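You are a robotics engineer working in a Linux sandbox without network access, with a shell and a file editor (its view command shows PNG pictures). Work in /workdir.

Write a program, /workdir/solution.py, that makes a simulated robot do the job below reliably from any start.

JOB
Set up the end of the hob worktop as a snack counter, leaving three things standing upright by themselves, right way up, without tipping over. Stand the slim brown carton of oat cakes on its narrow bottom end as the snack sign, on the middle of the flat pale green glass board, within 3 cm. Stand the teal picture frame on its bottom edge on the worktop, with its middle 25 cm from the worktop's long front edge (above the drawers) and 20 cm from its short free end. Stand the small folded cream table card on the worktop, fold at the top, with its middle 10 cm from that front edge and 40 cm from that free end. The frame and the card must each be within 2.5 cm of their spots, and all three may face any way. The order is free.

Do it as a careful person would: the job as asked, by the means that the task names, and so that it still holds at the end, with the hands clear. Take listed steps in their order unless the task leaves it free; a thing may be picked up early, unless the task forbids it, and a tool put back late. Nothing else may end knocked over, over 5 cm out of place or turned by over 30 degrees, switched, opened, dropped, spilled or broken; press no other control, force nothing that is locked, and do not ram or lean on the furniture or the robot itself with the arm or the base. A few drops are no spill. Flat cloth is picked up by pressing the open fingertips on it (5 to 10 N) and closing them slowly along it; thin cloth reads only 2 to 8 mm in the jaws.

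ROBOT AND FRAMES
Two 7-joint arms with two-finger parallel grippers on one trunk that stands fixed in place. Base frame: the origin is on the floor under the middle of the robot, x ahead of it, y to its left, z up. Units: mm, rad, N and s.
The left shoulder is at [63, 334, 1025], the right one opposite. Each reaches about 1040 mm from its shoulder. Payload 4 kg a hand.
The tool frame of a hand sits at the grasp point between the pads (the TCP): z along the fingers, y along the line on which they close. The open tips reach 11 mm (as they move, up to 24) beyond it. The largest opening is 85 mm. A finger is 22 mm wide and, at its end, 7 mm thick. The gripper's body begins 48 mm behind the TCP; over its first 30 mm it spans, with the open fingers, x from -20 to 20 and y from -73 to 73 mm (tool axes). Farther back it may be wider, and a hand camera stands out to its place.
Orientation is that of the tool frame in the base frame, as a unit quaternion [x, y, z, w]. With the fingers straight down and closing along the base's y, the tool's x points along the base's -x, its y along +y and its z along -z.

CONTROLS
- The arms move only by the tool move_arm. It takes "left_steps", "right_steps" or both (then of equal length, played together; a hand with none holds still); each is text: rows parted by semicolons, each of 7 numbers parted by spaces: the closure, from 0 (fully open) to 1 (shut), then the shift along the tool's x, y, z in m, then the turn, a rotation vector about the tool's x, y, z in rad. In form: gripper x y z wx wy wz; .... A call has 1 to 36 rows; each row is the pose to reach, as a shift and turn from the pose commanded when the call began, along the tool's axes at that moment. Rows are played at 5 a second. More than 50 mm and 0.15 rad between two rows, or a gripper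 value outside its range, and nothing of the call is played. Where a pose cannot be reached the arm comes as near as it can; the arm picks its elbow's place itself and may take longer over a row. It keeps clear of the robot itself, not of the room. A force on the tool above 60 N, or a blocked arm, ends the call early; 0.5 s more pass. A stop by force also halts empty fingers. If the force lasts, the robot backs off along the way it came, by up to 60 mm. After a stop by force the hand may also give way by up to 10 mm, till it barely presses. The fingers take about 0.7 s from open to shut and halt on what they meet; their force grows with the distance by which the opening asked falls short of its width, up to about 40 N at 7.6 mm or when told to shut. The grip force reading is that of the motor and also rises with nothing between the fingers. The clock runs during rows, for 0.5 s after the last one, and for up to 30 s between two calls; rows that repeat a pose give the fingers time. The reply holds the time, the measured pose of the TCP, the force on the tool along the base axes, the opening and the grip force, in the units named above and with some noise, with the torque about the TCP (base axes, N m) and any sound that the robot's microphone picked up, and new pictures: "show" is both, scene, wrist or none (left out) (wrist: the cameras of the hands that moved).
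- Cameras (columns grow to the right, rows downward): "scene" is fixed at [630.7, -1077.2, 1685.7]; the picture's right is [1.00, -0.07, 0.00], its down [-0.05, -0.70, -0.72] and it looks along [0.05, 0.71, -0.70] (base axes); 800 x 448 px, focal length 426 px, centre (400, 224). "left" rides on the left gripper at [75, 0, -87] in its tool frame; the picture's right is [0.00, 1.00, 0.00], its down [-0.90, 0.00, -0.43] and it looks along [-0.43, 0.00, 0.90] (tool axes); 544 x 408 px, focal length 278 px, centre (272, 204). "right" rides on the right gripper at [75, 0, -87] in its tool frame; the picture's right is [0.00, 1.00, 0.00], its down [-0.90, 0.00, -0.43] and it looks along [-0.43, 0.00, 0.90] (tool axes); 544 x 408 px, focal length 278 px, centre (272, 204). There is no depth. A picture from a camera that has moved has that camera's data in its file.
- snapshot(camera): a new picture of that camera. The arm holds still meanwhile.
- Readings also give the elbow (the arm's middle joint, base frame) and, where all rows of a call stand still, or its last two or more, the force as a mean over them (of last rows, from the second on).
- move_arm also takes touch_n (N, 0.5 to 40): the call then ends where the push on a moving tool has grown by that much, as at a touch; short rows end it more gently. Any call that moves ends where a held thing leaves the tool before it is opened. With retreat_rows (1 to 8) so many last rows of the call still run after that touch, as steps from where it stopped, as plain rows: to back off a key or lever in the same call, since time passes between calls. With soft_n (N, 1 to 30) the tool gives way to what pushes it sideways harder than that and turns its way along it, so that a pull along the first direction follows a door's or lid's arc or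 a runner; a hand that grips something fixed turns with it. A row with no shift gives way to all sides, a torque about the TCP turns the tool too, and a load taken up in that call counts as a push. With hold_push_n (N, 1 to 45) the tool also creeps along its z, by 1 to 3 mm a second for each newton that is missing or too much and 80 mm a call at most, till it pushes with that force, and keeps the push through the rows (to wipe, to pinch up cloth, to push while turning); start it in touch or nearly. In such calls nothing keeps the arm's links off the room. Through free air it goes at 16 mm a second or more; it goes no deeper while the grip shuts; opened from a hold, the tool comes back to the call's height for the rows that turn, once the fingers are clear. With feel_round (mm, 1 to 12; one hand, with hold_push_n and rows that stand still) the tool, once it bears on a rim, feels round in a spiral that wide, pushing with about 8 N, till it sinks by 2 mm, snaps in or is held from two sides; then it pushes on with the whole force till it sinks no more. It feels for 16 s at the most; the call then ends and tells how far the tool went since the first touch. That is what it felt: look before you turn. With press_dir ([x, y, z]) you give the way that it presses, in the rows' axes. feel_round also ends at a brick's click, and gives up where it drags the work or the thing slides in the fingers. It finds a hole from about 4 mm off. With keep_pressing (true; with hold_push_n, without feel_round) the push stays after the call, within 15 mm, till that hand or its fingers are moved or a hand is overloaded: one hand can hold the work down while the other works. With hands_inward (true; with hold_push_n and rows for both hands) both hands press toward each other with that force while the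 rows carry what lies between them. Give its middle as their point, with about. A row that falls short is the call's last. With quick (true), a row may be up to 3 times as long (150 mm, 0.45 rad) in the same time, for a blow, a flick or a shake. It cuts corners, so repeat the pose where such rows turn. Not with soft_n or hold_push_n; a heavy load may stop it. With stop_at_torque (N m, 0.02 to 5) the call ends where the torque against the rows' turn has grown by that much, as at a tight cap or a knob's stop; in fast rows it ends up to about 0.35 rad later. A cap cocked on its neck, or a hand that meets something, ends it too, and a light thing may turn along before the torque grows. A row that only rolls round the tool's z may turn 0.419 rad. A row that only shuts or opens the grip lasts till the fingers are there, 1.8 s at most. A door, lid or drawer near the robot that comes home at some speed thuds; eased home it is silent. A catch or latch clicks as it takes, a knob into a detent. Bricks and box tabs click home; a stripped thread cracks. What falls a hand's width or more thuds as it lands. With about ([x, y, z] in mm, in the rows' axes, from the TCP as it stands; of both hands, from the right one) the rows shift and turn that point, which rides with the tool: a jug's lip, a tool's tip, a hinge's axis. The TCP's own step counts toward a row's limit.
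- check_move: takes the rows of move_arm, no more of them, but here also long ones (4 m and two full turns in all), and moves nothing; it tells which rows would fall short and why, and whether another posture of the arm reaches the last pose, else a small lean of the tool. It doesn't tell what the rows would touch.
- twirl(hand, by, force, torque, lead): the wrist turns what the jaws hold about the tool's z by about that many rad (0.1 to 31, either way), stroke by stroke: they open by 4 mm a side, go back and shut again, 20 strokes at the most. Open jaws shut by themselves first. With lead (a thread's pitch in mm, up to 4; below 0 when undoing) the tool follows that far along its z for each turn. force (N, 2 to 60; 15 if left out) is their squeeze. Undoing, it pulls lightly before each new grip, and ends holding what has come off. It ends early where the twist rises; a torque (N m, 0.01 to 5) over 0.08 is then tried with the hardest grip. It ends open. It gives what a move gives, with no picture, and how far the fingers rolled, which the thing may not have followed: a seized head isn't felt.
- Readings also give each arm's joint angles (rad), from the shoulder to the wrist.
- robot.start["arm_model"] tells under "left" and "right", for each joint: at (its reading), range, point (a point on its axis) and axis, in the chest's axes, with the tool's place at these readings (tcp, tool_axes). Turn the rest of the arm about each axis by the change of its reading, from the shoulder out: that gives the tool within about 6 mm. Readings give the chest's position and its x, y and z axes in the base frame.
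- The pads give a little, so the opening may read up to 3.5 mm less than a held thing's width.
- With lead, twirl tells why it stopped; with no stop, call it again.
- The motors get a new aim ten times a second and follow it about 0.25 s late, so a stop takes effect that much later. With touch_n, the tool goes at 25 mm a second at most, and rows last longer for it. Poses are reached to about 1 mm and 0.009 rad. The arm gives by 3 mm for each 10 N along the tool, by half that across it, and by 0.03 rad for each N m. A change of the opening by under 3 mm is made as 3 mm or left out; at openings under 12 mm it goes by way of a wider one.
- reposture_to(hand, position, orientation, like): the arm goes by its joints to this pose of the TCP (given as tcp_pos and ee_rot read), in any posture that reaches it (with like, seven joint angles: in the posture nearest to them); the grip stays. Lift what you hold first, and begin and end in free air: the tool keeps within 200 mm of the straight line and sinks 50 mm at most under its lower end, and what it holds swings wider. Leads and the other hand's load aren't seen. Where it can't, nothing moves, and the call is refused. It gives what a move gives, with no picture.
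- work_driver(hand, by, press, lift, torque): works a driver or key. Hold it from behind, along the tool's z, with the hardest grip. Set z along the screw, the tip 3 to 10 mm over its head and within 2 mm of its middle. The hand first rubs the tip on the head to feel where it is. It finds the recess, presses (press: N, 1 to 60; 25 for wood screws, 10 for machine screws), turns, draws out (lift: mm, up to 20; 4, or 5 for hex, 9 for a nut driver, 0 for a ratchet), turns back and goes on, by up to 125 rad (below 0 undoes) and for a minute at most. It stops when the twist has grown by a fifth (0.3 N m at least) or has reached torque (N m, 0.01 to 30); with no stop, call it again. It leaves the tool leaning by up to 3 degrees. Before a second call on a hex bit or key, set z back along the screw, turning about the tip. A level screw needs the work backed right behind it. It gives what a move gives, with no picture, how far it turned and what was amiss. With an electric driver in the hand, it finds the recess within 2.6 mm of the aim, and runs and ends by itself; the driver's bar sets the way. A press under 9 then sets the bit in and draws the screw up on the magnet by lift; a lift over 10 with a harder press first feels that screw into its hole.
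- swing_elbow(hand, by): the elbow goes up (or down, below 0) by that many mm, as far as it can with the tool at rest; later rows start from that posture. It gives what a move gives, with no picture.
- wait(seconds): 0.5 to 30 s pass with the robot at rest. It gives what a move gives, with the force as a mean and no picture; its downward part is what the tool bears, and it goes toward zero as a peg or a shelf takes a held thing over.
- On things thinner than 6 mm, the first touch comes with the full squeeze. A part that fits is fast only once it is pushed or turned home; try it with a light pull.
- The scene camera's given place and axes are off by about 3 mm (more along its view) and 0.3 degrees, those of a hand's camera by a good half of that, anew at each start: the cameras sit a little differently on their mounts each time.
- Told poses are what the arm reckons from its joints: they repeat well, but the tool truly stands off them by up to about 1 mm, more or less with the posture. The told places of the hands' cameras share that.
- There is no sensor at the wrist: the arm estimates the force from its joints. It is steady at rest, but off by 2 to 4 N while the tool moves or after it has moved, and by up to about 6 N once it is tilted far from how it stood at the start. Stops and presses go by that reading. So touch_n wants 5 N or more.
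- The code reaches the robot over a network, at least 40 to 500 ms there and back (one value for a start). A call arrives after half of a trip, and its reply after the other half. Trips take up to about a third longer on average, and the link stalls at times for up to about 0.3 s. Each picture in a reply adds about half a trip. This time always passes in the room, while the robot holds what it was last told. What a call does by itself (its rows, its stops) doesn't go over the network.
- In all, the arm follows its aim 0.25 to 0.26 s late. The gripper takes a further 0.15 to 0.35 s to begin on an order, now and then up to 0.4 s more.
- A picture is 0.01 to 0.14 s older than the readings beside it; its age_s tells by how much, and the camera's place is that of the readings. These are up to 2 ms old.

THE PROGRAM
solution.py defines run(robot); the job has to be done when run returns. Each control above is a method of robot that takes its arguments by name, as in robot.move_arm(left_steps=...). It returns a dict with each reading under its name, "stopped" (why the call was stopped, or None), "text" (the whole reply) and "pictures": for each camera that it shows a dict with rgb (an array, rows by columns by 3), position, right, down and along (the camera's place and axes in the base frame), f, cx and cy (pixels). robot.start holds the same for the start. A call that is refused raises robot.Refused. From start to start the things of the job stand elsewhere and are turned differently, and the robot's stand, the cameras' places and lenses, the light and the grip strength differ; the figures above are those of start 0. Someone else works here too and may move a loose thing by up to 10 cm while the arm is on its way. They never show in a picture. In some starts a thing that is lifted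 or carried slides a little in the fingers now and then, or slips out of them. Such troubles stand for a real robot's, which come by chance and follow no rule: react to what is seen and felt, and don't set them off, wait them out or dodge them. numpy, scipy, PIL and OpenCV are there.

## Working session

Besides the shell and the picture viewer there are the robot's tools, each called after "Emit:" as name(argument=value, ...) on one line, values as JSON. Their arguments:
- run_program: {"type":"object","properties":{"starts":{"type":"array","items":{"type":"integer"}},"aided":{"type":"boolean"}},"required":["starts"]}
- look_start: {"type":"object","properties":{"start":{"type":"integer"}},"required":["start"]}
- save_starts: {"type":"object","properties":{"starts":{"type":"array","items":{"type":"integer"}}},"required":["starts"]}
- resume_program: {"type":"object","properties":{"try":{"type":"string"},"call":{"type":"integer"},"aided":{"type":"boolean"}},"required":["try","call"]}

Start 0 reads:
time: 0.0
left_tcp_pos: [368.1, 78.3, 1185.0]
left_ee_rot: [0.0, 1.0, 0.0, 0.0]
left_force: [0.0, 0.0, 0.0]
left_moment: [0.0, 0.0, 0.0]
left_grip_width: 85.2
left_gripper_force: 0.1
left_joint angles: [0.688, 0.213, 0.007, 1.171, -0.002, 1.758, 2.461]
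left_elbow: [132.2, 278.0, 1436.0]
right_tcp_pos: [385.2, -251.3, 1136.4]
right_ee_rot: [0.0, 1.0, 0.0, 0.0]
right_force: [0.0, 0.0, 0.0]
right_moment: [0.0, 0.0, 0.0]
right_grip_width: 85.2
right_gripper_force: 0.1
right_joint angles: [2.182, -0.503, 1.302, 1.548, 0.489, 1.719, 2.304]
right_elbow: [181.9, -486.0, 1396.0]
chest position: [0.1, -0.1, 1024.8]
chest axes: [[1.0, 0.0002, 0.0], [-0.0002, 1.0, 0.0], [0.0, 0.0, 1.0]]
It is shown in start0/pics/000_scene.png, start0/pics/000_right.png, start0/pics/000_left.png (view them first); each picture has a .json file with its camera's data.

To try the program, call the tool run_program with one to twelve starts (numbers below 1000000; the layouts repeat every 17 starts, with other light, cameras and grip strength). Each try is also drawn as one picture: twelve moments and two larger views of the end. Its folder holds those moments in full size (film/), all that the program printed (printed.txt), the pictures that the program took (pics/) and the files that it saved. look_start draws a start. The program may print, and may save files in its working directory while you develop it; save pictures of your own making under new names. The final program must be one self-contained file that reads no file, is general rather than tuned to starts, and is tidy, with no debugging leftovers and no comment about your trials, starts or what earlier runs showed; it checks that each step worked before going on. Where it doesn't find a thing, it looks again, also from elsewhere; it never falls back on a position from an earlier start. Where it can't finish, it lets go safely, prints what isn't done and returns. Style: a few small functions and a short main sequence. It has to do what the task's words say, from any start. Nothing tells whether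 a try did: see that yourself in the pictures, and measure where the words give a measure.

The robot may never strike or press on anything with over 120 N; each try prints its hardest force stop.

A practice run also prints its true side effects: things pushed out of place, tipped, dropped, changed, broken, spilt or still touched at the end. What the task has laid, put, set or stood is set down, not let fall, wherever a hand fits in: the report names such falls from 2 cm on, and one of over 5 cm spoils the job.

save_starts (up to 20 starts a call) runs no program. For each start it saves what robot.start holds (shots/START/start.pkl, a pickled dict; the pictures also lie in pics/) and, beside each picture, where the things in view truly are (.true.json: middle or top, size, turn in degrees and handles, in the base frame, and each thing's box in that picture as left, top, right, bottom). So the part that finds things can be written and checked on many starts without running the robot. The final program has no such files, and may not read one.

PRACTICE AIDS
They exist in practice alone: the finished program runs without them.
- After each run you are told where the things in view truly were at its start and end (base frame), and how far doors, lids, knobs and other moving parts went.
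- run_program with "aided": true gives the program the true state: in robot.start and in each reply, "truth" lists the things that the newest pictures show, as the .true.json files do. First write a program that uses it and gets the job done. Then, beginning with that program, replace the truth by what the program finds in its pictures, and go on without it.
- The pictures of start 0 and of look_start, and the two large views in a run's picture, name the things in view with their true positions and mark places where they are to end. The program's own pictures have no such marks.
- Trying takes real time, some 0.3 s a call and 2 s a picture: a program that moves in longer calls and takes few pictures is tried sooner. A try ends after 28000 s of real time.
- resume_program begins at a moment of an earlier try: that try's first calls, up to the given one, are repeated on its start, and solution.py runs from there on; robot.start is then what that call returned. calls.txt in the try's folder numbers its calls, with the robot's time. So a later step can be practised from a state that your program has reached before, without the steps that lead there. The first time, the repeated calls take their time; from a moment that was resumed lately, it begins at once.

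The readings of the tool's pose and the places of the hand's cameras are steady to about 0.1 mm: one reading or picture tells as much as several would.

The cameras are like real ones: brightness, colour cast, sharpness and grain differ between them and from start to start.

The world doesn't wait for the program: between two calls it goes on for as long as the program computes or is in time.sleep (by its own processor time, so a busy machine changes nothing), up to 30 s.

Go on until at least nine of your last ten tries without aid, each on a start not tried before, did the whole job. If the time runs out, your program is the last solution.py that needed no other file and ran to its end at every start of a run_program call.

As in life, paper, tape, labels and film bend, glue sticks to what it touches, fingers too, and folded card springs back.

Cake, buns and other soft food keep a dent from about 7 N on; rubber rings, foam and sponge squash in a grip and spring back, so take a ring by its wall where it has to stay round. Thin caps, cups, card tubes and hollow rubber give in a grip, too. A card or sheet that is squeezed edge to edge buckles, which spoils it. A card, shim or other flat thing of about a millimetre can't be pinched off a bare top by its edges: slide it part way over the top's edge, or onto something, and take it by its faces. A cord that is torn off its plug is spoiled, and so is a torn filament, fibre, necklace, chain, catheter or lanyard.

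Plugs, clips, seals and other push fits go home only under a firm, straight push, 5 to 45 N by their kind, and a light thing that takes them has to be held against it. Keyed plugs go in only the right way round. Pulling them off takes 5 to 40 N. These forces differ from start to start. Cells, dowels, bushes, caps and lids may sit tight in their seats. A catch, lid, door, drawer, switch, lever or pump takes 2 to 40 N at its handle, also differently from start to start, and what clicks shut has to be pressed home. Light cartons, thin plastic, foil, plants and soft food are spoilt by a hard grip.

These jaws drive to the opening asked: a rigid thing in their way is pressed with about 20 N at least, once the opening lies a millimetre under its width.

```bash
cd /workdir; ls -laR . | head -50; for f in start0/pics/*.json; do echo $f; cat $f; echo; done
```

```text
.:
total 16
drwxr-xr-x  4 agent agent 4096 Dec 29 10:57 .
drwxr-xr-x 22 root  root  4096 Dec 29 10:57 ..
drwxr-xr-x  2 agent agent 4096 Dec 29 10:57 pics
drwxr-xr-x  3 agent agent 4096 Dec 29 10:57 start0

./pics:
total 8
drwxr-xr-x 2 agent agent 4096 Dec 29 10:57 .
drwxr-xr-x 4 agent agent 4096 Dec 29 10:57 ..

./start0:
total 12
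drwxr-xr-x 3 agent agent 4096 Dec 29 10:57 .
drwxr-xr-x 4 agent agent 4096 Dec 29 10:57 ..
drwxr-xr-x 2 agent agent 4096 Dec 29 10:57 pics

./start0/pics:
total 1216
drwxr-xr-x 2 agent agent   4096 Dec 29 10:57 .
drwxr-xr-x 3 agent agent   4096 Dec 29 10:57 ..
-rw-r--r-- 1 agent agent    191 Jan  1  1970 000_left.json
-rw-r--r-- 1 agent agent 341340 Jan  1  1970 000_left.png
-rw-r--r-- 1 agent agent    194 Jan  1  1970 000_right.json
-rw-r--r-- 1 agent agent 285450 Jan  1  1970 000_right.png
-rw-r--r-- 1 agent agent    194 Jan  1  1970 000_scene.json
-rw-r--r-- 1 agent agent 589922 Jan  1  1970 000_scene.png
start0/pics/000_left.json
{"position": [292.9, 77.8, 1272.7], "right": [0.0021, 1.0, 0.0008], "down": [0.9033, -0.0024, 0.429], "along": [0.429, -0.0001, -0.9033], "f": 278.2, "cx": 272.0, "cy": 204.0, "age_s": 0.026}
start0/pics/000_right.json
{"position": [309.2, -251.1, 1224.4], "right": [0.0022, 1.0, 0.001], "down": [0.9031, -0.0024, 0.4294], "along": [0.4294, -0.0001, -0.9031], "f": 278.2, "cx": 272.0, "cy": 204.0, "age_s": 0.043}
start0/pics/000_scene.json
{"position": [630.7, -1077.2, 1685.7], "right": [0.9976, -0.0698, 0.0], "down": [-0.0487, -0.696, -0.7163], "along": [0.05, 0.7146, -0.6977], "f": 425.8, "cx": 400.0, "cy": 224.0, "age_s": 0.08}
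```

View /workdir/start0/pics/000_scene.png

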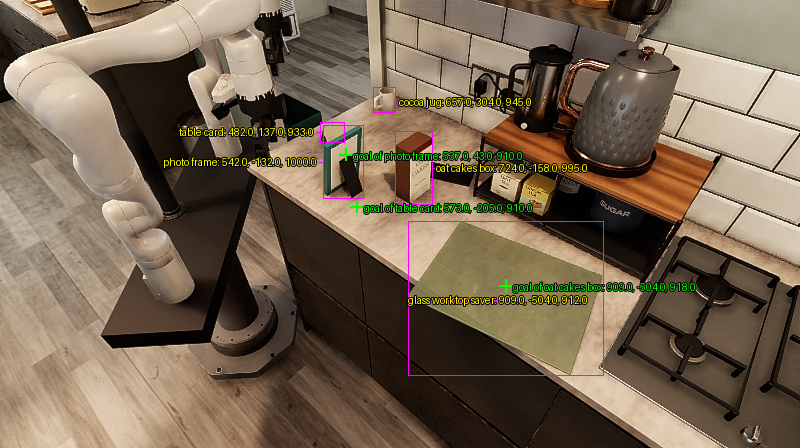

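View /workdir/start0/pics/000_right.png

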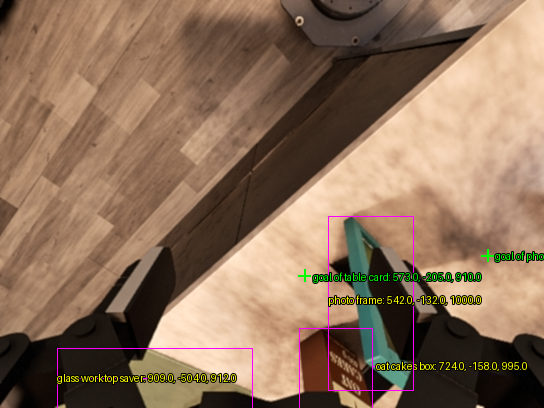

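View /workdir/start0/pics/000_left.png

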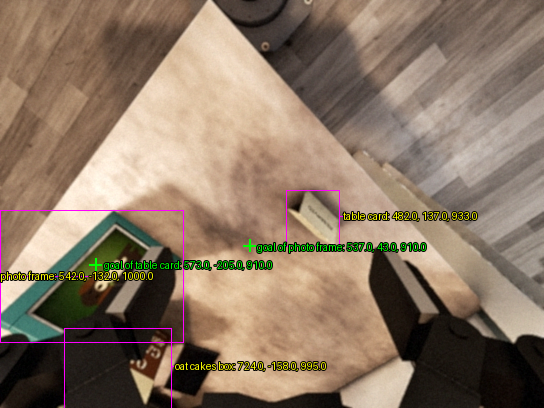

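Emit:
save_starts(starts=[0,1,2,3,4,5,6,7,8,9,10,11,12,13,14,15,16])

```text
shots/0: start.pkl, pics/000_scene.true.json, pics/000_right.true.json, pics/000_left.true.json
shots/1: start.pkl, pics/000_scene.true.json, pics/000_right.true.json, pics/000_left.true.json
shots/2: start.pkl, pics/000_scene.true.json, pics/000_right.true.json, pics/000_left.true.json
shots/3: start.pkl, pics/000_scene.true.json, pics/000_right.true.json, pics/000_left.true.json
shots/4: start.pkl, pics/000_scene.true.json, pics/000_right.true.json, pics/000_left.true.json
shots/5: start.pkl, pics/000_scene.true.json, pics/000_right.true.json, pics/000_left.true.json
shots/6: start.pkl, pics/000_scene.true.json, pics/000_right.true.json, pics/000_left.true.json
shots/7: start.pkl, pics/000_scene.true.json, pics/000_right.true.json, pics/000_left.true.json
shots/8: start.pkl, pics/000_scene.true.json, pics/000_right.true.json, pics/000_left.true.json
shots/9: start.pkl, pics/000_scene.true.json, pics/000_right.true.json, pics/000_left.true.json
shots/10: start.pkl, pics/000_scene.true.json, pics/000_right.true.json, pics/000_left.true.json
shots/11: start.pkl, pics/000_scene.true.json, pics/000_right.true.json, pics/000_left.true.json
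shots/12: start.pkl, pics/000_scene.true.json, pics/000_right.true.json, pics/000_left.true.json
shots/13: start.pkl, pics/000_scene.true.json, pics/000_right.true.json, pics/000_left.true.json
shots/14: start.pkl, pics/000_scene.true.json, pics/000_right.true.json, pics/000_left.true.json
shots/15: start.pkl, pics/000_scene.true.json, pics/000_right.true.json, pics/000_left.true.json
shots/16: start.pkl, pics/000_scene.true.json, pics/000_right.true.json, pics/000_left.true.json
```

```bash
cd /workdir; ls -R . | head -60; nproc; free -g; python3 -c "import cv2,scipy,numpy,sys;print(sys.version,cv2.__version__,scipy.__version__,numpy.__version__)"; pip list 2>/dev/null
```

```text
.:
pics
shots
start0

./pics:

./shots:
0
1
10
11
12
13
14
15
16
2
3
4
5
6
7
8
9

./shots/0:
pics
start.pkl

./shots/0/pics:
000_left.json
000_left.png
000_left.true.json
000_right.json
000_right.png
000_right.true.json
000_scene.json
000_scene.png
000_scene.true.json

./shots/1:
pics
start.pkl

./shots/1/pics:
000_left.json
000_left.png
000_left.true.json
000_right.json
000_right.png
000_right.true.json
000_scene.json
000_scene.png
000_scene.true.json

./shots/10:
pics
start.pkl

2
               total        used        free      shared  buff/cache   available
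Mem:               3           0           3           0           0           3
Swap:              0           0           0
3.13.15 (main, Aug  5 2026, 12:25:43) [GCC 15.3.0] 4.12.0 1.16.1 2.3.5
```

```bash
cd /workdir; cat shots/0/pics/000_scene.true.json; echo; cat shots/0/pics/000_left.true.json; echo; python3 -c "
import pickle
s=pickle.load(open('shots/0/start.pkl','rb'))
for k,v in s.items():
    if k=='pictures':
        for c,p in v.items(): print(c,{a:(b if a!='rgb' else b.shape) for a,b in p.items()})
    else: print(k,':',v)
"
```

```text
{"time_s": 0.0, "things": [{"name": "oat cakes box", "centre": [724.0, -158.0, 995.0], "size": [90.0, 50.0, 170.0], "yaw": -135.0, "tilt": 0, "foot_top_z": [910.0, 1080.0], "box": [395, 131, 432, 204]}, {"name": "glass worktop saver", "centre": [909.0, -504.0, 912.0], "size": [280.0, 360.0, 5.0], "yaw": 56.0, "tilt": 0, "foot_top_z": [910.0, 915.0], "box": [408, 221, 603, 375]}, {"name": "photo frame", "centre": [542.0, -132.0, 1000.0], "size": [125.0, 72.0, 180.0], "yaw": -135.0, "tilt": 0, "foot_top_z": [910.0, 1090.0], "box": [323, 125, 363, 198]}, {"name": "hob worktop end", "top": [601.0, 14.0, 910.0], "size": [470.0, 490.0], "yaw": -45.0}, {"name": "table card", "centre": [482.0, 137.0, 933.0], "size": [70.0, 41.0, 45.0], "yaw": -135.0, "tilt": 0, "foot_top_z": [910.0, 955.0], "handles": [[482.0, 137.0, 948.0]], "box": [320, 122, 344, 142]}, {"name": "cocoa jug", "centre": [657.0, 304.0, 945.0], "size": [97.0, 53.0, 70.0], "yaw": -135.0, "tilt": 0, "foot_top_z": [910.0, 980.0], "box": [373, 87, 395, 112]}]}
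{"time_s": 0.0, "things": [{"name": "oat cakes box", "centre": [724.0, -158.0, 995.0], "size": [90.0, 50.0, 170.0], "yaw": -135.0, "tilt": 0, "foot_top_z": [910.0, 1080.0], "box": [64, 328, 171, 408]}, {"name": "glass worktop saver", "centre": [909.0, -504.0, 912.0], "size": [280.0, 360.0, 5.0], "yaw": 56.0, "tilt": 0, "foot_top_z": [910.0, 915.0]}, {"name": "photo frame", "centre": [542.0, -132.0, 1000.0], "size": [125.0, 72.0, 180.0], "yaw": -135.0, "tilt": 0, "foot_top_z": [910.0, 1090.0], "box": [0, 210, 183, 342]}, {"name": "hob worktop end", "top": [601.0, 14.0, 910.0], "size": [470.0, 490.0], "yaw": -45.0}, {"name": "table card", "centre": [482.0, 137.0, 933.0], "size": [70.0, 41.0, 45.0], "yaw": -135.0, "tilt": 0, "foot_top_z": [910.0, 955.0], "handles": [[482.0, 137.0, 948.0]], "box": [286, 190, 339, 246]}, {"name": "cocoa jug", "centre": [657.0, 304.0, 945.0], "size": [97.0, 53.0, 70.0], "yaw": -135.0, "tilt": 0, "foot_top_z": [910.0, 980.0]}]}
stopped : None
text : time: 0.0
left_tcp_pos: [368.1, 78.3, 1185.0]
left_ee_rot: [0.0, 1.0, 0.0, 0.0]
left_force: [0.0, 0.0, 0.0]
left_moment: [0.0, 0.0, 0.0]
left_grip_width: 85.2
left_gripper_force: 0.1
left_joint angles: [0.688, 0.213, 0.007, 1.171, -0.002, 1.758, 2.461]
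left_elbow: [132.2, 278.0, 1436.0]
right_tcp_pos: [385.2, -251.3, 1136.4]
right_ee_rot: [0.0, 1.0, 0.0, 0.0]
right_force: [0.0, 0.0, 0.0]
right_moment: [0.0, 0.0, 0.0]
right_grip_width: 85.2
right_gripper_force: 0.1
right_joint angles: [2.182, -0.503, 1.302, 1.548, 0.489, 1.719, 2.304]
right_elbow: [181.9, -486.0, 1396.0]
chest position: [0.1, -0.1, 1024.8]
chest axes: [[1.0, 0.0002, 0.0], [-0.0002, 1.0, 0.0], [0.0, 0.0, 1.0]]
time : 0.0
left_tcp_pos : [368.1, 78.3, 1185.0]
left_ee_rot : [0.0, 1.0, 0.0, 0.0]
left_force : [0.0, 0.0, 0.0]
left_moment : [0.0, 0.0, 0.0]
left_grip_width : 85.2
left_gripper_force : 0.1
left_joint angles : [0.688, 0.213, 0.007, 1.171, -0.002, 1.758, 2.461]
left_elbow : [132.2, 278.0, 1436.0]
right_tcp_pos : [385.2, -251.3, 1136.4]
right_ee_rot : [0.0, 1.0, 0.0, 0.0]
right_force : [0.0, 0.0, 0.0]
right_moment : [0.0, 0.0, 0.0]
right_grip_width : 85.2
right_gripper_force : 0.1
right_joint angles : [2.182, -0.503, 1.302, 1.548, 0.489, 1.719, 2.304]
right_elbow : [181.9, -486.0, 1396.0]
chest position : [0.1, -0.1, 1024.8]
chest axes : [[1.0, 0.0002, 0.0], [-0.0002, 1.0, 0.0], [0.0, 0.0, 1.0]]
scene {'position': array([  630.7, -1077.2,  1685.7]), 'right': array([ 0.9976, -0.0698,  0.    ]), 'down': array([-0.0487, -0.696 , -0.7163]), 'along': array([ 0.05  ,  0.7146, -0.6977]), 'f': 425.8, 'cx': 400.0, 'cy': 224.0, 'age_s': 0.08, 'rgb': (448, 800, 3)}
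right {'position': array([ 309.2, -251.1, 1224.4]), 'right': array([0.0022, 1.    , 0.001 ]), 'down': array([ 0.9031, -0.0024,  0.4294]), 'along': array([ 4.294e-01, -1.000e-04, -9.031e-01]), 'f': 278.2, 'cx': 272.0, 'cy': 204.0, 'age_s': 0.043, 'rgb': (408, 544, 3)}
left {'position': array([ 292.9,   77.8, 1272.7]), 'right': array([2.1e-03, 1.0e+00, 8.0e-04]), 'down': array([ 0.9033, -0.0024,  0.429 ]), 'along': array([ 4.290e-01, -1.000e-04, -9.033e-01]), 'f': 278.2, 'cx': 272.0, 'cy': 204.0, 'age_s': 0.026, 'rgb': (408, 544, 3)}
arm_model : {'left': {'at': [0.68783, 0.21276, 0.00785, 1.17146, -0.00175, 1.75737, 2.46126], 'range': [[-3.05433, 3.05433], [-2.19911, 2.19911], [-3.05433, 3.05433], [0.03491, 2.53073], [-3.05433, 3.05433], [-2.04204, 2.04204], [-3.05433, 3.05433]], 'point': [[60.0, 330.0, -128.4], [63.4, 334.2, 0.0], [101.8, 310.9, 205.6], [132.1, 277.7, 411.3], [287.3, 143.9, 449.9], [368.1, 78.3, 469.6], [368.0, 78.1, 302.1]], 'axis': [[0.0, 0.0, -1.0], [0.6348, 0.7727, 0.0], [0.1631, -0.134, 0.9775], [0.6289, 0.7775, 0.0016], [0.7638, -0.6182, 0.1856], [0.6291, 0.7773, -0.0001], [0.0, -0.0002, -1.0]], 'slides': [False, False, False, False, False, False, False], 'tcp': [368.0, 78.1, 160.1], 'tool_axes': [[-1.0, 0.0001, 0.0], [0.0001, 1.0, -0.0002], [0.0, -0.0002, -1.0]]}, 'right': {'at': [2.18131, -0.50318, 1.30167, 1.54793, 0.48922, 1.7195, 2.30453], 'range': [[-3.05433, 3.05433], [-2.19911, 2.19911], [-3.05433, 3.05433], [0.03491, 2.53073], [-3.05433, 3.05433], [-2.04204, 2.04204], [-3.05433, 3.05433]], 'point': [[60.0, -330.0, -128.4], [64.4, -326.9, 0.0], [127.8, -406.4, 184.3], [181.5, -486.1, 371.6], [315.1, -329.6, 405.4], [385.1, -251.7, 421.1], [385.0, -251.6, 253.7]], 'axis': [[0.0, 0.0, 1.0], [-0.8193, -0.5733, 0.0], [-0.2765, 0.3951, -0.876], [-0.702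, 0.5395, 0.4649], [-0.6625, -0.7343, -0.1482], [-0.7425, 0.6699, 0.0001], [0.0001, -0.0001, 1.0]], 'slides': [False, False, False, False, False, False, False], 'tcp': [385.0, -251.6, 111.6], 'tool_axes': [[-1.0, 0.0003, 0.0001], [0.0003, 1.0, 0.0001], [-0.0001, 0.0001, -1.0]]}}
```

```bash
cd /workdir; mkdir -p v; python3 -c "
from PIL import Image, ImageDraw
import pickle
for n,grp in enumerate([range(0,6),range(6,12),range(12,17)]):
    M=Image.new('RGB',(1600,448*3))
    for j,i in enumerate(grp):
        s=pickle.load(open(f'shots/{i}/start.pkl','rb'))
        im=Image.fromarray(s['pictures']['scene']['rgb']); ImageDraw.Draw(im).text((5,5),str(i),fill=(255,255,0))
        M.paste(im,((j%2)*800,(j//2)*448))
    M.save(f'v/scenes{n}.png')
"
```

```text
(no output)
```

View /workdir/v/scenes0.png

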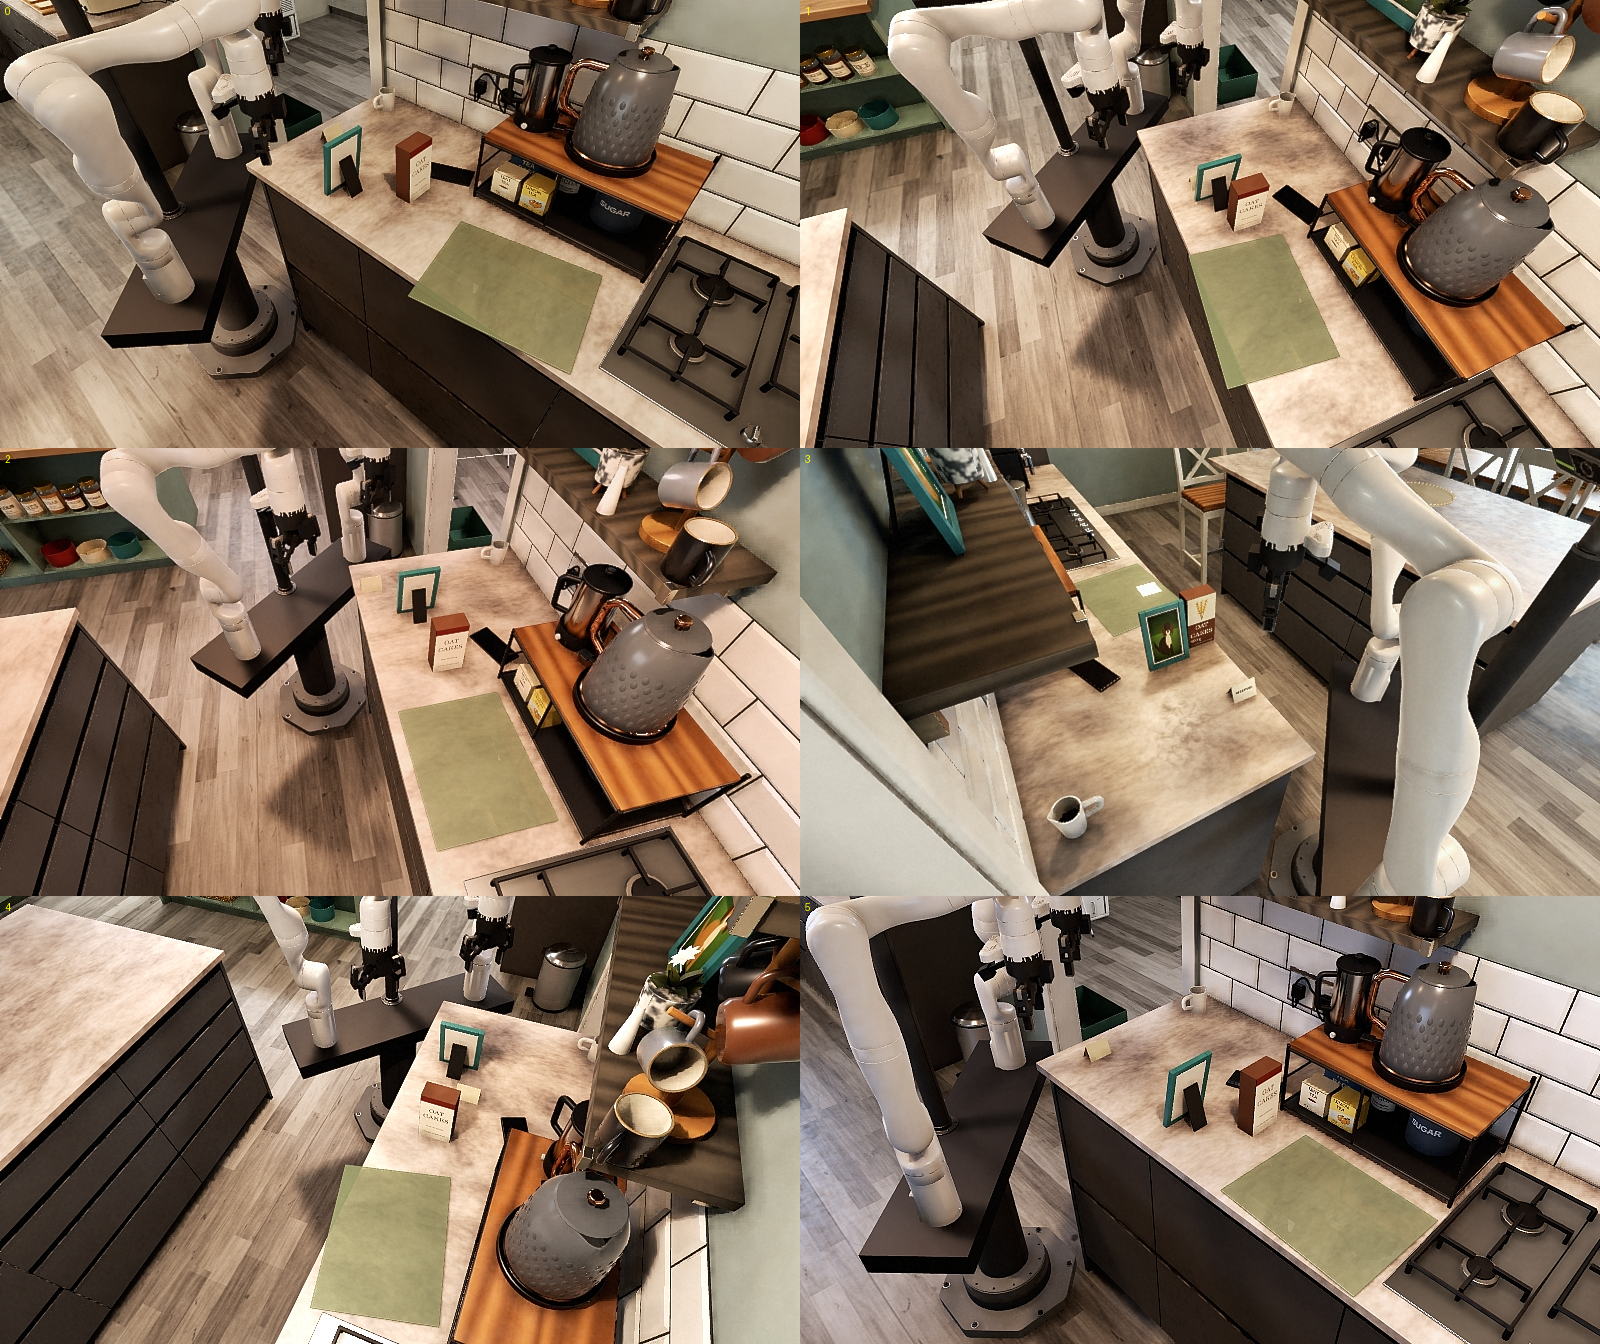

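View /workdir/v/scenes1.png

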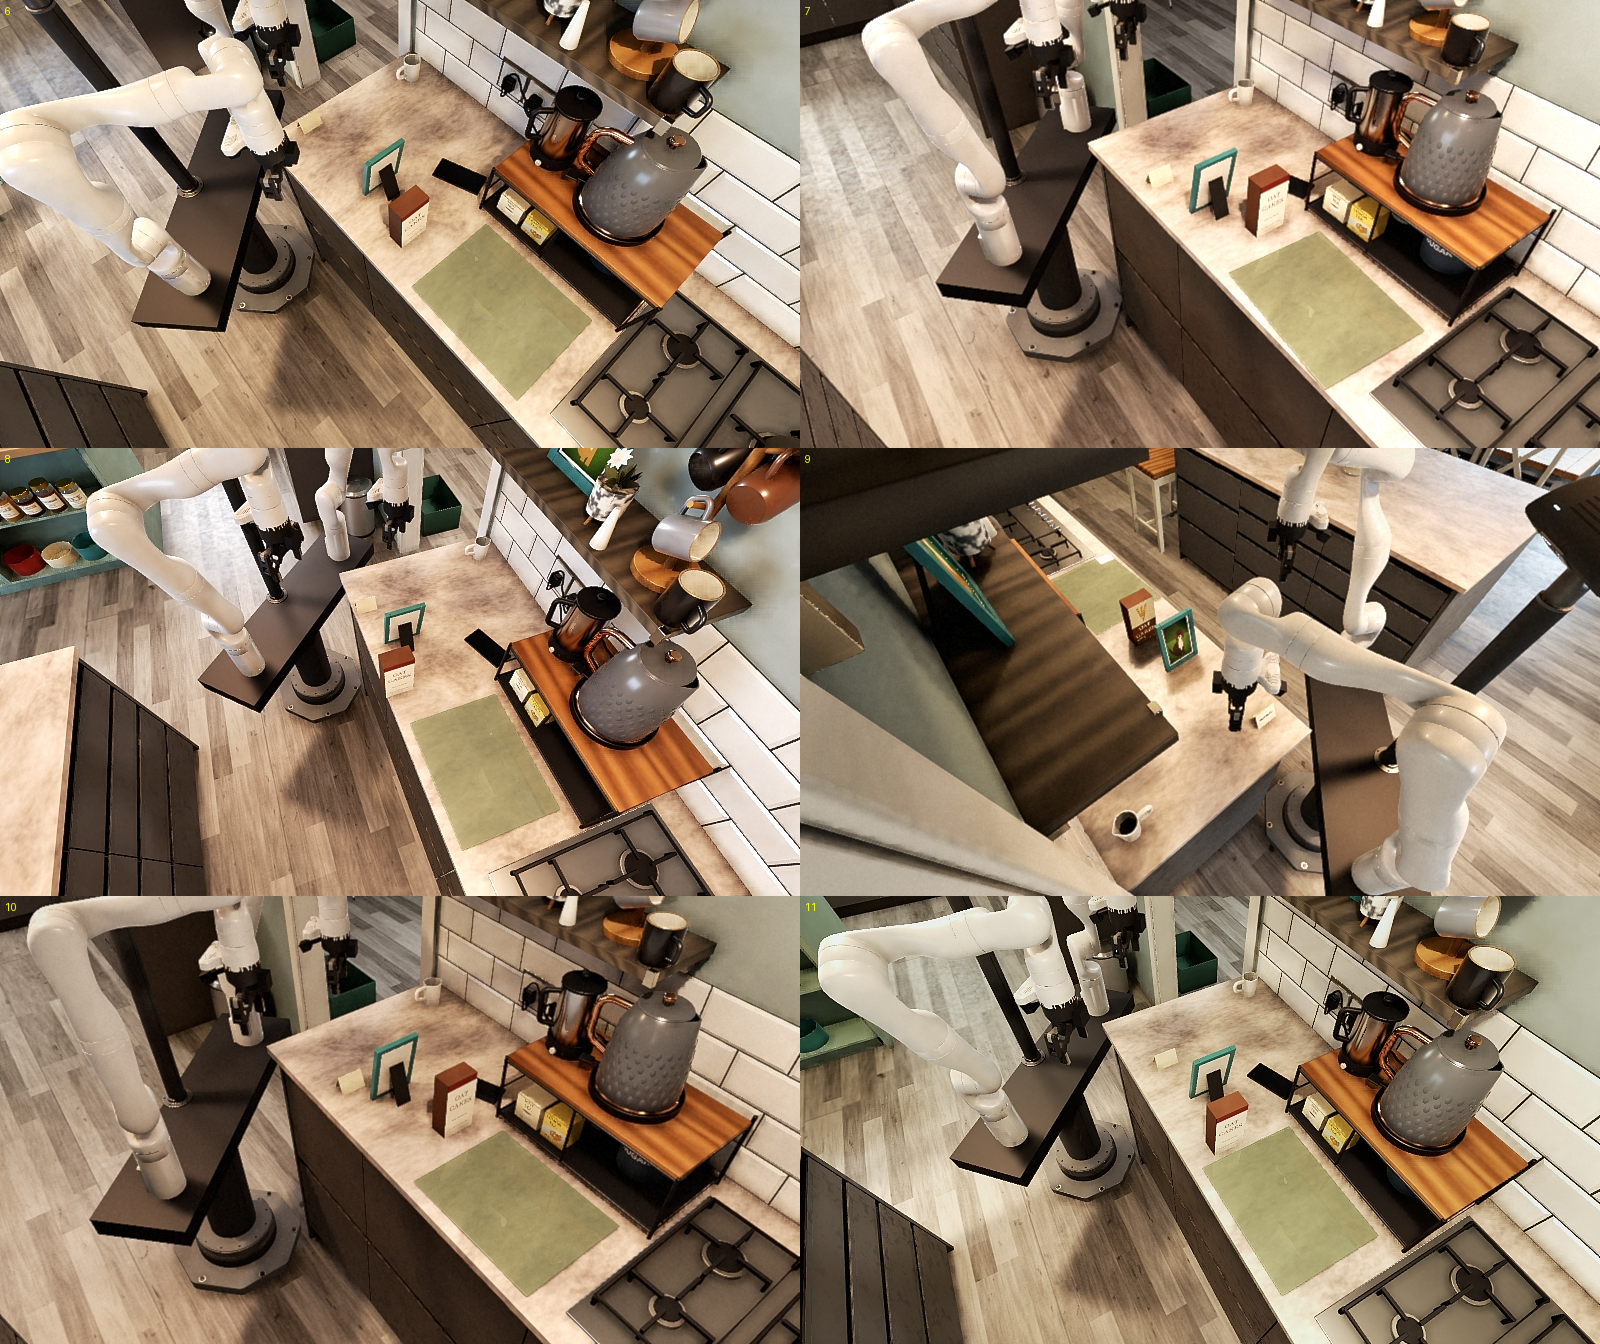

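View /workdir/v/scenes2.png

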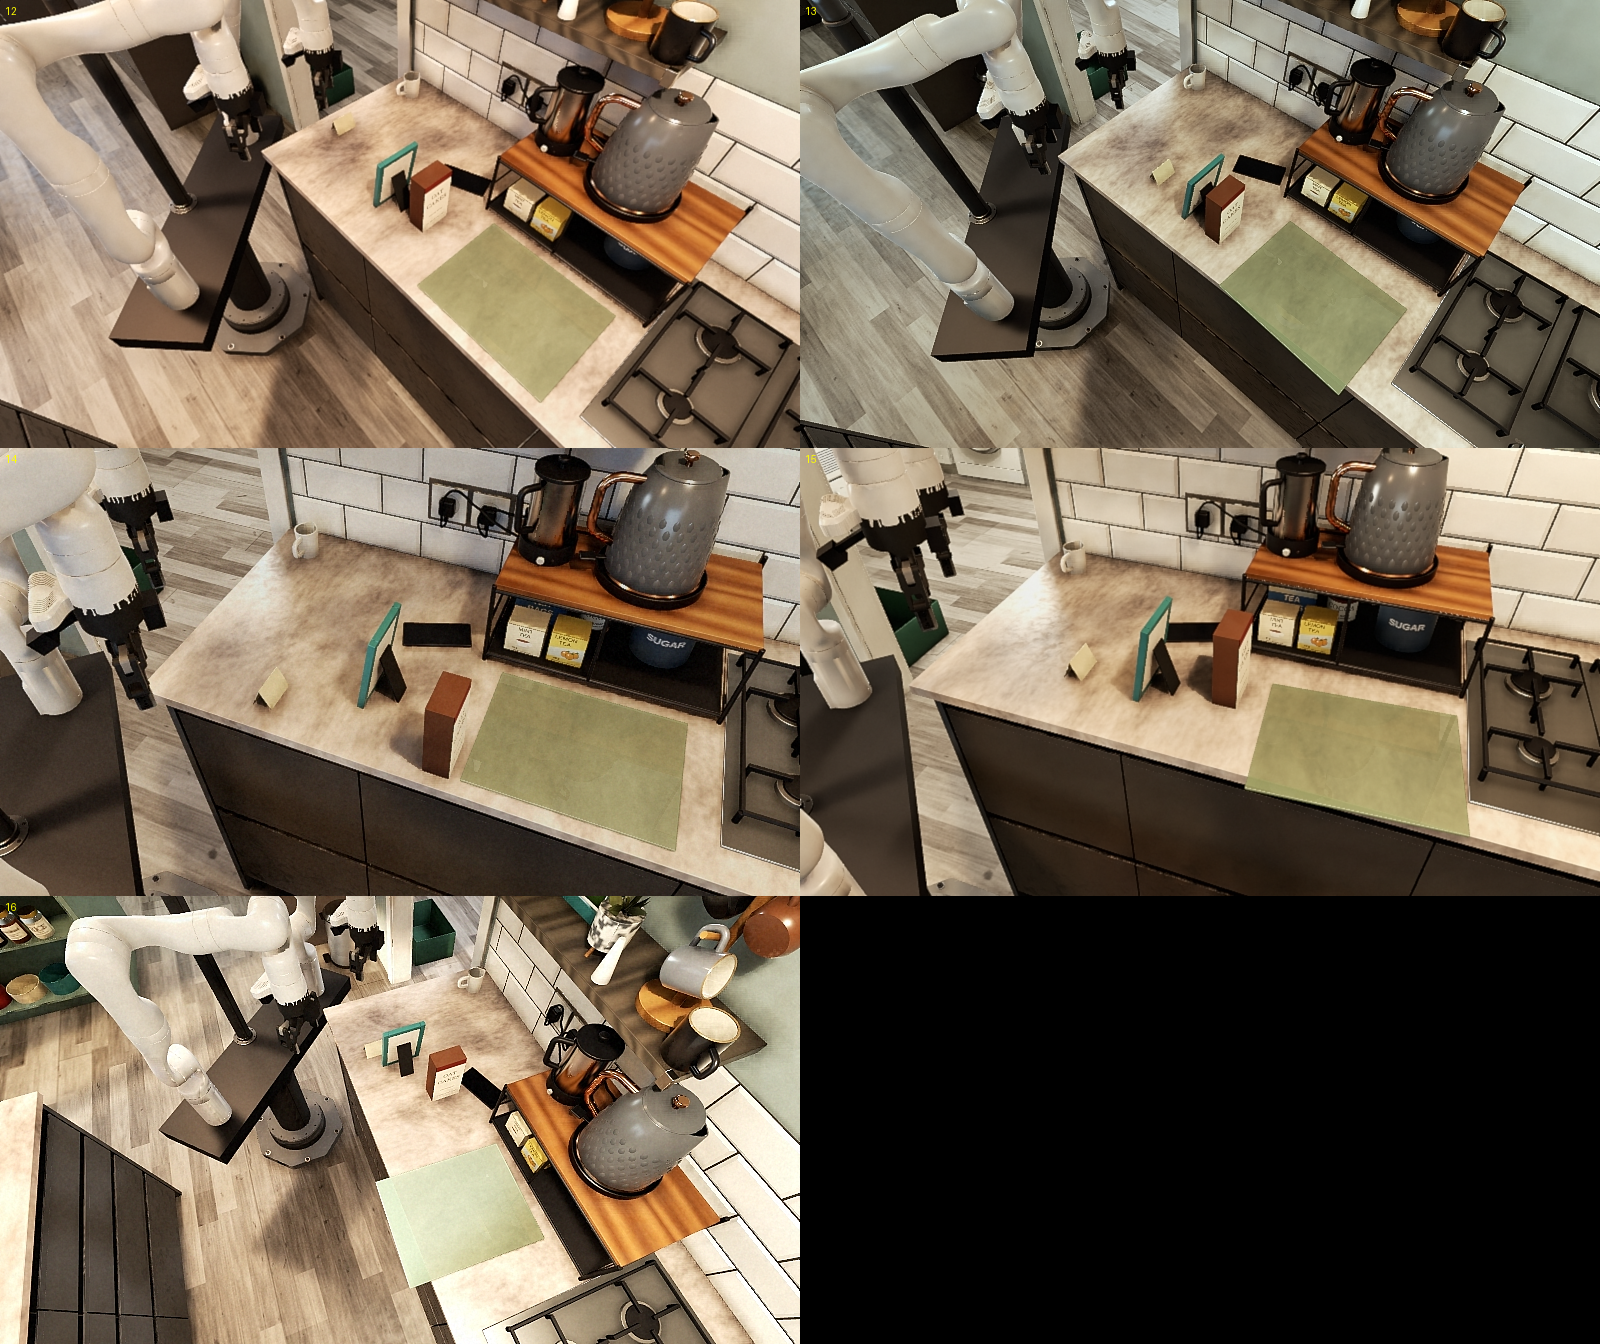

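```bash
cd /workdir; python3 -c "
import json,pickle
for i in range(17):
    d={}
    for c in ['scene','left','right']:
        for t in json.load(open(f'shots/{i}/pics/000_{c}.true.json'))['things']: d[t['name']]=t
    s=pickle.load(open(f'shots/{i}/start.pkl','rb'))
    print(i,s['left_tcp_pos'],s['right_tcp_pos'],s['chest position'],s['pictures']['scene']['position'],s['pictures']['scene']['f'],s['pictures']['left']['f'])
    for k in sorted(d):
        t=d[k]; print('    ',k,t.get('centre',t.get('top')),t['size'],t['yaw'],t.get('tilt'))
"
```

```text
0 [368.1, 78.3, 1185.0] [385.2, -251.3, 1136.4] [0.1, -0.1, 1024.8] [  630.7 -1077.2  1685.7] 425.8 278.2
     cocoa jug [657.0, 304.0, 945.0] [97.0, 53.0, 70.0] -135.0 0
     glass worktop saver [909.0, -504.0, 912.0] [280.0, 360.0, 5.0] 56.0 0
     hob worktop end [601.0, 14.0, 910.0] [470.0, 490.0] -45.0 None
     oat cakes box [724.0, -158.0, 995.0] [90.0, 50.0, 170.0] -135.0 0
     photo frame [542.0, -132.0, 1000.0] [125.0, 72.0, 180.0] -135.0 0
     table card [482.0, 137.0, 933.0] [70.0, 41.0, 45.0] -135.0 0
1 [448.8, 99.5, 1115.5] [392.4, -239.8, 1181.0] [-0.2, -0.0, 1024.8] [ 873.4 -817.8 1817.3] 375.3 278.2
     cocoa jug [692.0, 339.0, 945.0] [97.0, 53.0, 70.0] -135.0 0
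     glass worktop saver [861.0, -399.0, 912.0] [280.0, 360.0, 5.0] 39.0 0
     hob worktop end [636.0, 50.0, 910.0] [470.0, 490.0] -45.0 None
     oat cakes box [740.0, -172.0, 995.0] [90.0, 50.0, 170.0] -135.0 0
     photo frame [641.0, -136.0, 1000.0] [125.0, 72.0, 180.0] -135.0 0
     table card [565.0, -90.0, 933.0] [70.0, 41.0, 45.0] -135.0 0
2 [366.5, 84.5, 1183.6] [370.9, -271.9, 1203.3] [-0.1, -0.0, 1024.9] [1021.3 -855.8 1798.1] 398.7 278.2
     glass worktop saver [937.0, -392.0, 912.0] [280.0, 360.0, 5.0] -135.0 0
     hob worktop end [601.0, 85.0, 910.0] [470.0, 490.0] -45.0 None
     oat cakes box [739.0, -149.0, 995.0] [90.0, 50.0, 170.0] -135.0 0
     photo frame [570.0, -15.0, 1000.0] [125.0, 72.0, 180.0] -135.0 0
     table card [364.0, 22.0, 933.0] [70.0, 41.0, 45.0] -135.0 0
3 [374.7, 32.7, 1241.8] [417.9, -348.4, 1148.2] [-0.0, 0.1, 1024.7] [ 339.5  654.  1666.4] 388.5 278.2
     glass worktop saver [904.0, -398.0, 912.0] [280.0, 360.0, 5.0] 51.0 0
     hob worktop end [601.0, 85.0, 910.0] [470.0, 490.0] -45.0 None
     oat cakes box [600.0, -236.0, 995.0] [90.0, 50.0, 170.0] -135.0 0
     photo frame [667.0, -131.0, 1000.0] [125.0, 72.0, 180.0] -135.0 0
     table card [426.0, -52.0, 933.0] [70.0, 41.0, 45.0] -135.0 0
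4 [456.1, 54.0, 1210.1] [398.2, -229.1, 1169.8] [-0.0, 0.1, 1024.7] [1297.8 -576.1 1910.2] 432.9 278.2
     glass worktop saver [940.0, -448.0, 912.0] [280.0, 360.0, 5.0] 58.0 0
     hob worktop end [601.0, 85.0, 910.0] [470.0, 490.0] -45.0 None
     oat cakes box [718.0, -202.0, 995.0] [90.0, 50.0, 170.0] -135.0 0
     photo frame [539.0, -41.0, 1000.0] [125.0, 72.0, 180.0] -135.0 0
     table card [643.0, -60.0, 933.0] [70.0, 41.0, 45.0] -135.0 0
5 [365.9, 86.8, 1205.1] [330.2, -178.9, 1209.9] [-0.1, 0.1, 1024.7] [  706.7 -1333.9  1865.2] 609.9 278.2
     glass worktop saver [961.0, -443.0, 912.0] [280.0, 360.0, 5.0] 42.0 0
     hob worktop end [601.0, 85.0, 910.0] [470.0, 490.0] -45.0 None
     oat cakes box [829.0, -175.0, 995.0] [90.0, 50.0, 170.0] -135.0 0
     photo frame [666.0, -168.0, 1000.0] [125.0, 72.0, 180.0] -135.0 0
     table card [390.0, 124.0, 933.0] [70.0, 41.0, 45.0] -135.0 0
6 [365.6, 89.1, 1191.2] [408.0, -212.5, 1150.3] [0.0, 0.0, 1024.8] [ 703.2 -718.9 1929.9] 415.0 278.2
     glass worktop saver [937.0, -392.0, 912.0] [280.0, 360.0, 5.0] -135.0 0
     hob worktop end [601.0, 85.0, 910.0] [470.0, 490.0] -45.0 None
     oat cakes box [693.0, -208.0, 995.0] [90.0, 50.0, 170.0] -135.0 0
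     photo frame [623.0, -71.0, 1000.0] [125.0, 72.0, 180.0] -135.0 0
     table card [361.0, 153.0, 933.0] [70.0, 41.0, 45.0] -135.0 0
7 [374.7, 32.0, 1222.5] [279.3, -252.0, 1243.2] [-0.2, -0.1, 1024.8] [  803.9 -1334.9  1946.4] 567.0 278.2
     glass worktop saver [941.0, -490.0, 912.0] [280.0, 360.0, 5.0] 40.0 0
     hob worktop end [601.0, 14.0, 910.0] [470.0, 490.0] -45.0 None
     oat cakes box [788.0, -264.0, 995.0] [90.0, 50.0, 170.0] -135.0 0
     photo frame [653.0, -226.0, 1000.0] [125.0, 72.0, 180.0] -135.0 0
     table card [480.0, -131.0, 933.0] [70.0, 41.0, 45.0] -135.0 0
8 [442.3, 125.8, 1115.0] [300.5, -226.3, 1237.6] [0.1, -0.0, 1024.9] [ 864.7 -766.4 1922.4] 374.0 278.2
     cocoa jug [657.0, 374.0, 945.0] [97.0, 53.0, 70.0] -135.0 0
     glass worktop saver [937.0, -392.0, 912.0] [280.0, 360.0, 5.0] -135.0 0
     hob worktop end [601.0, 85.0, 910.0] [470.0, 490.0] -45.0 None
     oat cakes box [626.0, -268.0, 995.0] [90.0, 50.0, 170.0] -135.0 0
     photo frame [581.0, -113.0, 1000.0] [125.0, 72.0, 180.0] -135.0 0
     table card [392.0, -25.0, 933.0] [70.0, 41.0, 45.0] -135.0 0
9 [451.0, 86.7, 1115.7] [349.5, -300.1, 1217.9] [0.0, 0.0, 1024.8] [ 490.   511.  1815.2] 361.5 278.2
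     cocoa jug [657.0, 304.0, 945.0] [97.0, 53.0, 70.0] -135.0 0
     glass worktop saver [955.0, -506.0, 912.0] [280.0, 360.0, 5.0] -132.0 0
     hob worktop end [601.0, 14.0, 910.0] [470.0, 490.0] -45.0 None
     oat cakes box [760.0, -293.0, 995.0] [90.0, 50.0, 170.0] -135.0 0
     photo frame [635.0, -215.0, 1000.0] [125.0, 72.0, 180.0] -135.0 0
     table card [361.0, -17.0, 933.0] [70.0, 41.0, 45.0] -135.0 0
10 [442.4, 125.4, 1115.0] [323.9, -191.3, 1198.3] [0.0, -0.1, 1024.8] [  799.2 -1228.4  1948. ] 592.1 278.2
     cocoa jug [657.0, 374.0, 945.0] [97.0, 53.0, 70.0] -135.0 0
     glass worktop saver [937.0, -392.0, 912.0] [280.0, 360.0, 5.0] -135.0 0
     hob worktop end [601.0, 85.0, 910.0] [470.0, 490.0] -45.0 None
     oat cakes box [782.0, -167.0, 995.0] [90.0, 50.0, 170.0] -135.0 0
     photo frame [629.0, -79.0, 1000.0] [125.0, 72.0, 180.0] -135.0 0
     table card [500.0, -57.0, 933.0] [70.0, 41.0, 45.0] -135.0 0
11 [366.5, 87.0, 1188.4] [369.1, -274.6, 1174.2] [-0.1, 0.1, 1024.8] [ 842.7 -854.4 1845.9] 402.8 278.2
     glass worktop saver [937.0, -392.0, 912.0] [280.0, 360.0, 5.0] -135.0 0
     hob worktop end [601.0, 85.0, 910.0] [470.0, 490.0] -45.0 None
     oat cakes box [746.0, -268.0, 995.0] [90.0, 50.0, 170.0] -135.0 0
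     photo frame [674.0, -122.0, 1000.0] [125.0, 72.0, 180.0] -135.0 0
     table card [494.0, -28.0, 933.0] [70.0, 41.0, 45.0] -135.0 0
12 [451.0, 89.6, 1115.1] [334.4, -173.0, 1175.5] [-0.0, -0.1, 1024.9] [ 702.4 -877.  1814.9] 430.2 278.2
     cocoa jug [657.0, 374.0, 945.0] [97.0, 53.0, 70.0] -135.0 0
     glass worktop saver [937.0, -392.0, 912.0] [280.0, 360.0, 5.0] -135.0 0
     hob worktop end [601.0, 85.0, 910.0] [470.0, 490.0] -45.0 None
     mobile phone [834.0, -14.0, 914.0] [72.0, 148.0, 9.0] -115.0 0
     oat cakes box [735.0, -157.0, 995.0] [90.0, 50.0, 170.0] -135.0 0
     photo frame [653.0, -101.0, 1000.0] [125.0, 72.0, 180.0] -135.0 0
     table card [461.0, 201.0, 933.0] [70.0, 41.0, 45.0] -135.0 0
13 [447.9, 103.1, 1115.9] [321.6, -194.7, 1204.5] [-0.0, 0.1, 1024.7] [ 612.5 -836.2 1863.7] 420.3 278.2
     cocoa jug [657.0, 374.0, 945.0] [97.0, 53.0, 70.0] -135.0 0
     glass worktop saver [906.0, -429.0, 912.0] [280.0, 360.0, 5.0] 41.0 0
     hob worktop end [601.0, 85.0, 910.0] [470.0, 490.0] -45.0 None
     oat cakes box [707.0, -216.0, 995.0] [90.0, 50.0, 170.0] -135.0 0
     photo frame [665.0, -153.0, 1000.0] [125.0, 72.0, 180.0] -135.0 0
     table card [544.0, -16.0, 933.0] [70.0, 41.0, 45.0] -135.0 0
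14 [365.5, 88.7, 1198.6] [320.2, -197.9, 1227.4] [-0.0, 0.1, 1024.6] [ 416.1 -835.  1803.6] 609.0 278.2
     glass worktop saver [972.0, -357.0, 912.0] [280.0, 360.0, 5.0] -135.0 0
     hob worktop end [636.0, 120.0, 910.0] [470.0, 490.0] -45.0 None
     oat cakes box [744.0, -269.0, 995.0] [90.0, 50.0, 170.0] -135.0 0
     photo frame [709.0, -81.0, 1000.0] [125.0, 72.0, 180.0] -135.0 0
     table card [497.0, -2.0, 933.0] [70.0, 41.0, 45.0] -135.0 0
15 [367.2, 80.2, 1165.8] [325.8, -188.2, 1233.8] [-0.0, -0.1, 1024.6] [ 385.8 -972.2 1678.5] 567.7 278.2
     glass worktop saver [945.0, -467.0, 912.0] [280.0, 360.0, 5.0] -131.0 0
     hob worktop end [601.0, 85.0, 910.0] [470.0, 490.0] -45.0 None
     oat cakes box [811.0, -227.0, 995.0] [90.0, 50.0, 170.0] -135.0 0
     photo frame [692.0, -147.0, 1000.0] [125.0, 72.0, 180.0] -135.0 0
     table card [559.0, -24.0, 933.0] [70.0, 41.0, 45.0] -135.0 0
16 [441.5, 129.2, 1137.9] [422.1, -182.2, 1158.6] [0.1, 0.1, 1024.8] [ 898.8 -677.9 1897.5] 384.6 278.2
     cocoa jug [693.0, 410.0, 945.0] [97.0, 53.0, 70.0] -135.0 0
     glass worktop saver [928.0, -366.0, 912.0] [280.0, 360.0, 5.0] -47.0 0
     hob worktop end [636.0, 120.0, 910.0] [470.0, 490.0] -45.0 None
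     oat cakes box [761.0, -35.0, 995.0] [90.0, 50.0, 170.0] -135.0 0
     photo frame [616.0, 1.0, 1000.0] [125.0, 72.0, 180.0] -135.0 0
     table card [507.0, 22.0, 933.0] [70.0, 41.0, 45.0] -135.0 0
```

```bash
cd /workdir; python3 -c "
from PIL import Image, ImageDraw
import pickle
for n,grp in enumerate([range(0,6),range(6,12),range(12,17)]):
    M=Image.new('RGB',(544*4,408*3))
    for j,i in enumerate(grp):
        s=pickle.load(open(f'shots/{i}/start.pkl','rb'))
        for k,c in enumerate(['right','left']):
            im=Image.fromarray(s['pictures'][c]['rgb']); ImageDraw.Draw(im).text((5,5),str(i)+c,fill=(255,255,0))
            M.paste(im,((j%2)*1088+k*544,(j//2)*408))
    M.save(f'v/hands{n}.png')
"
```

```text
(no output)
```

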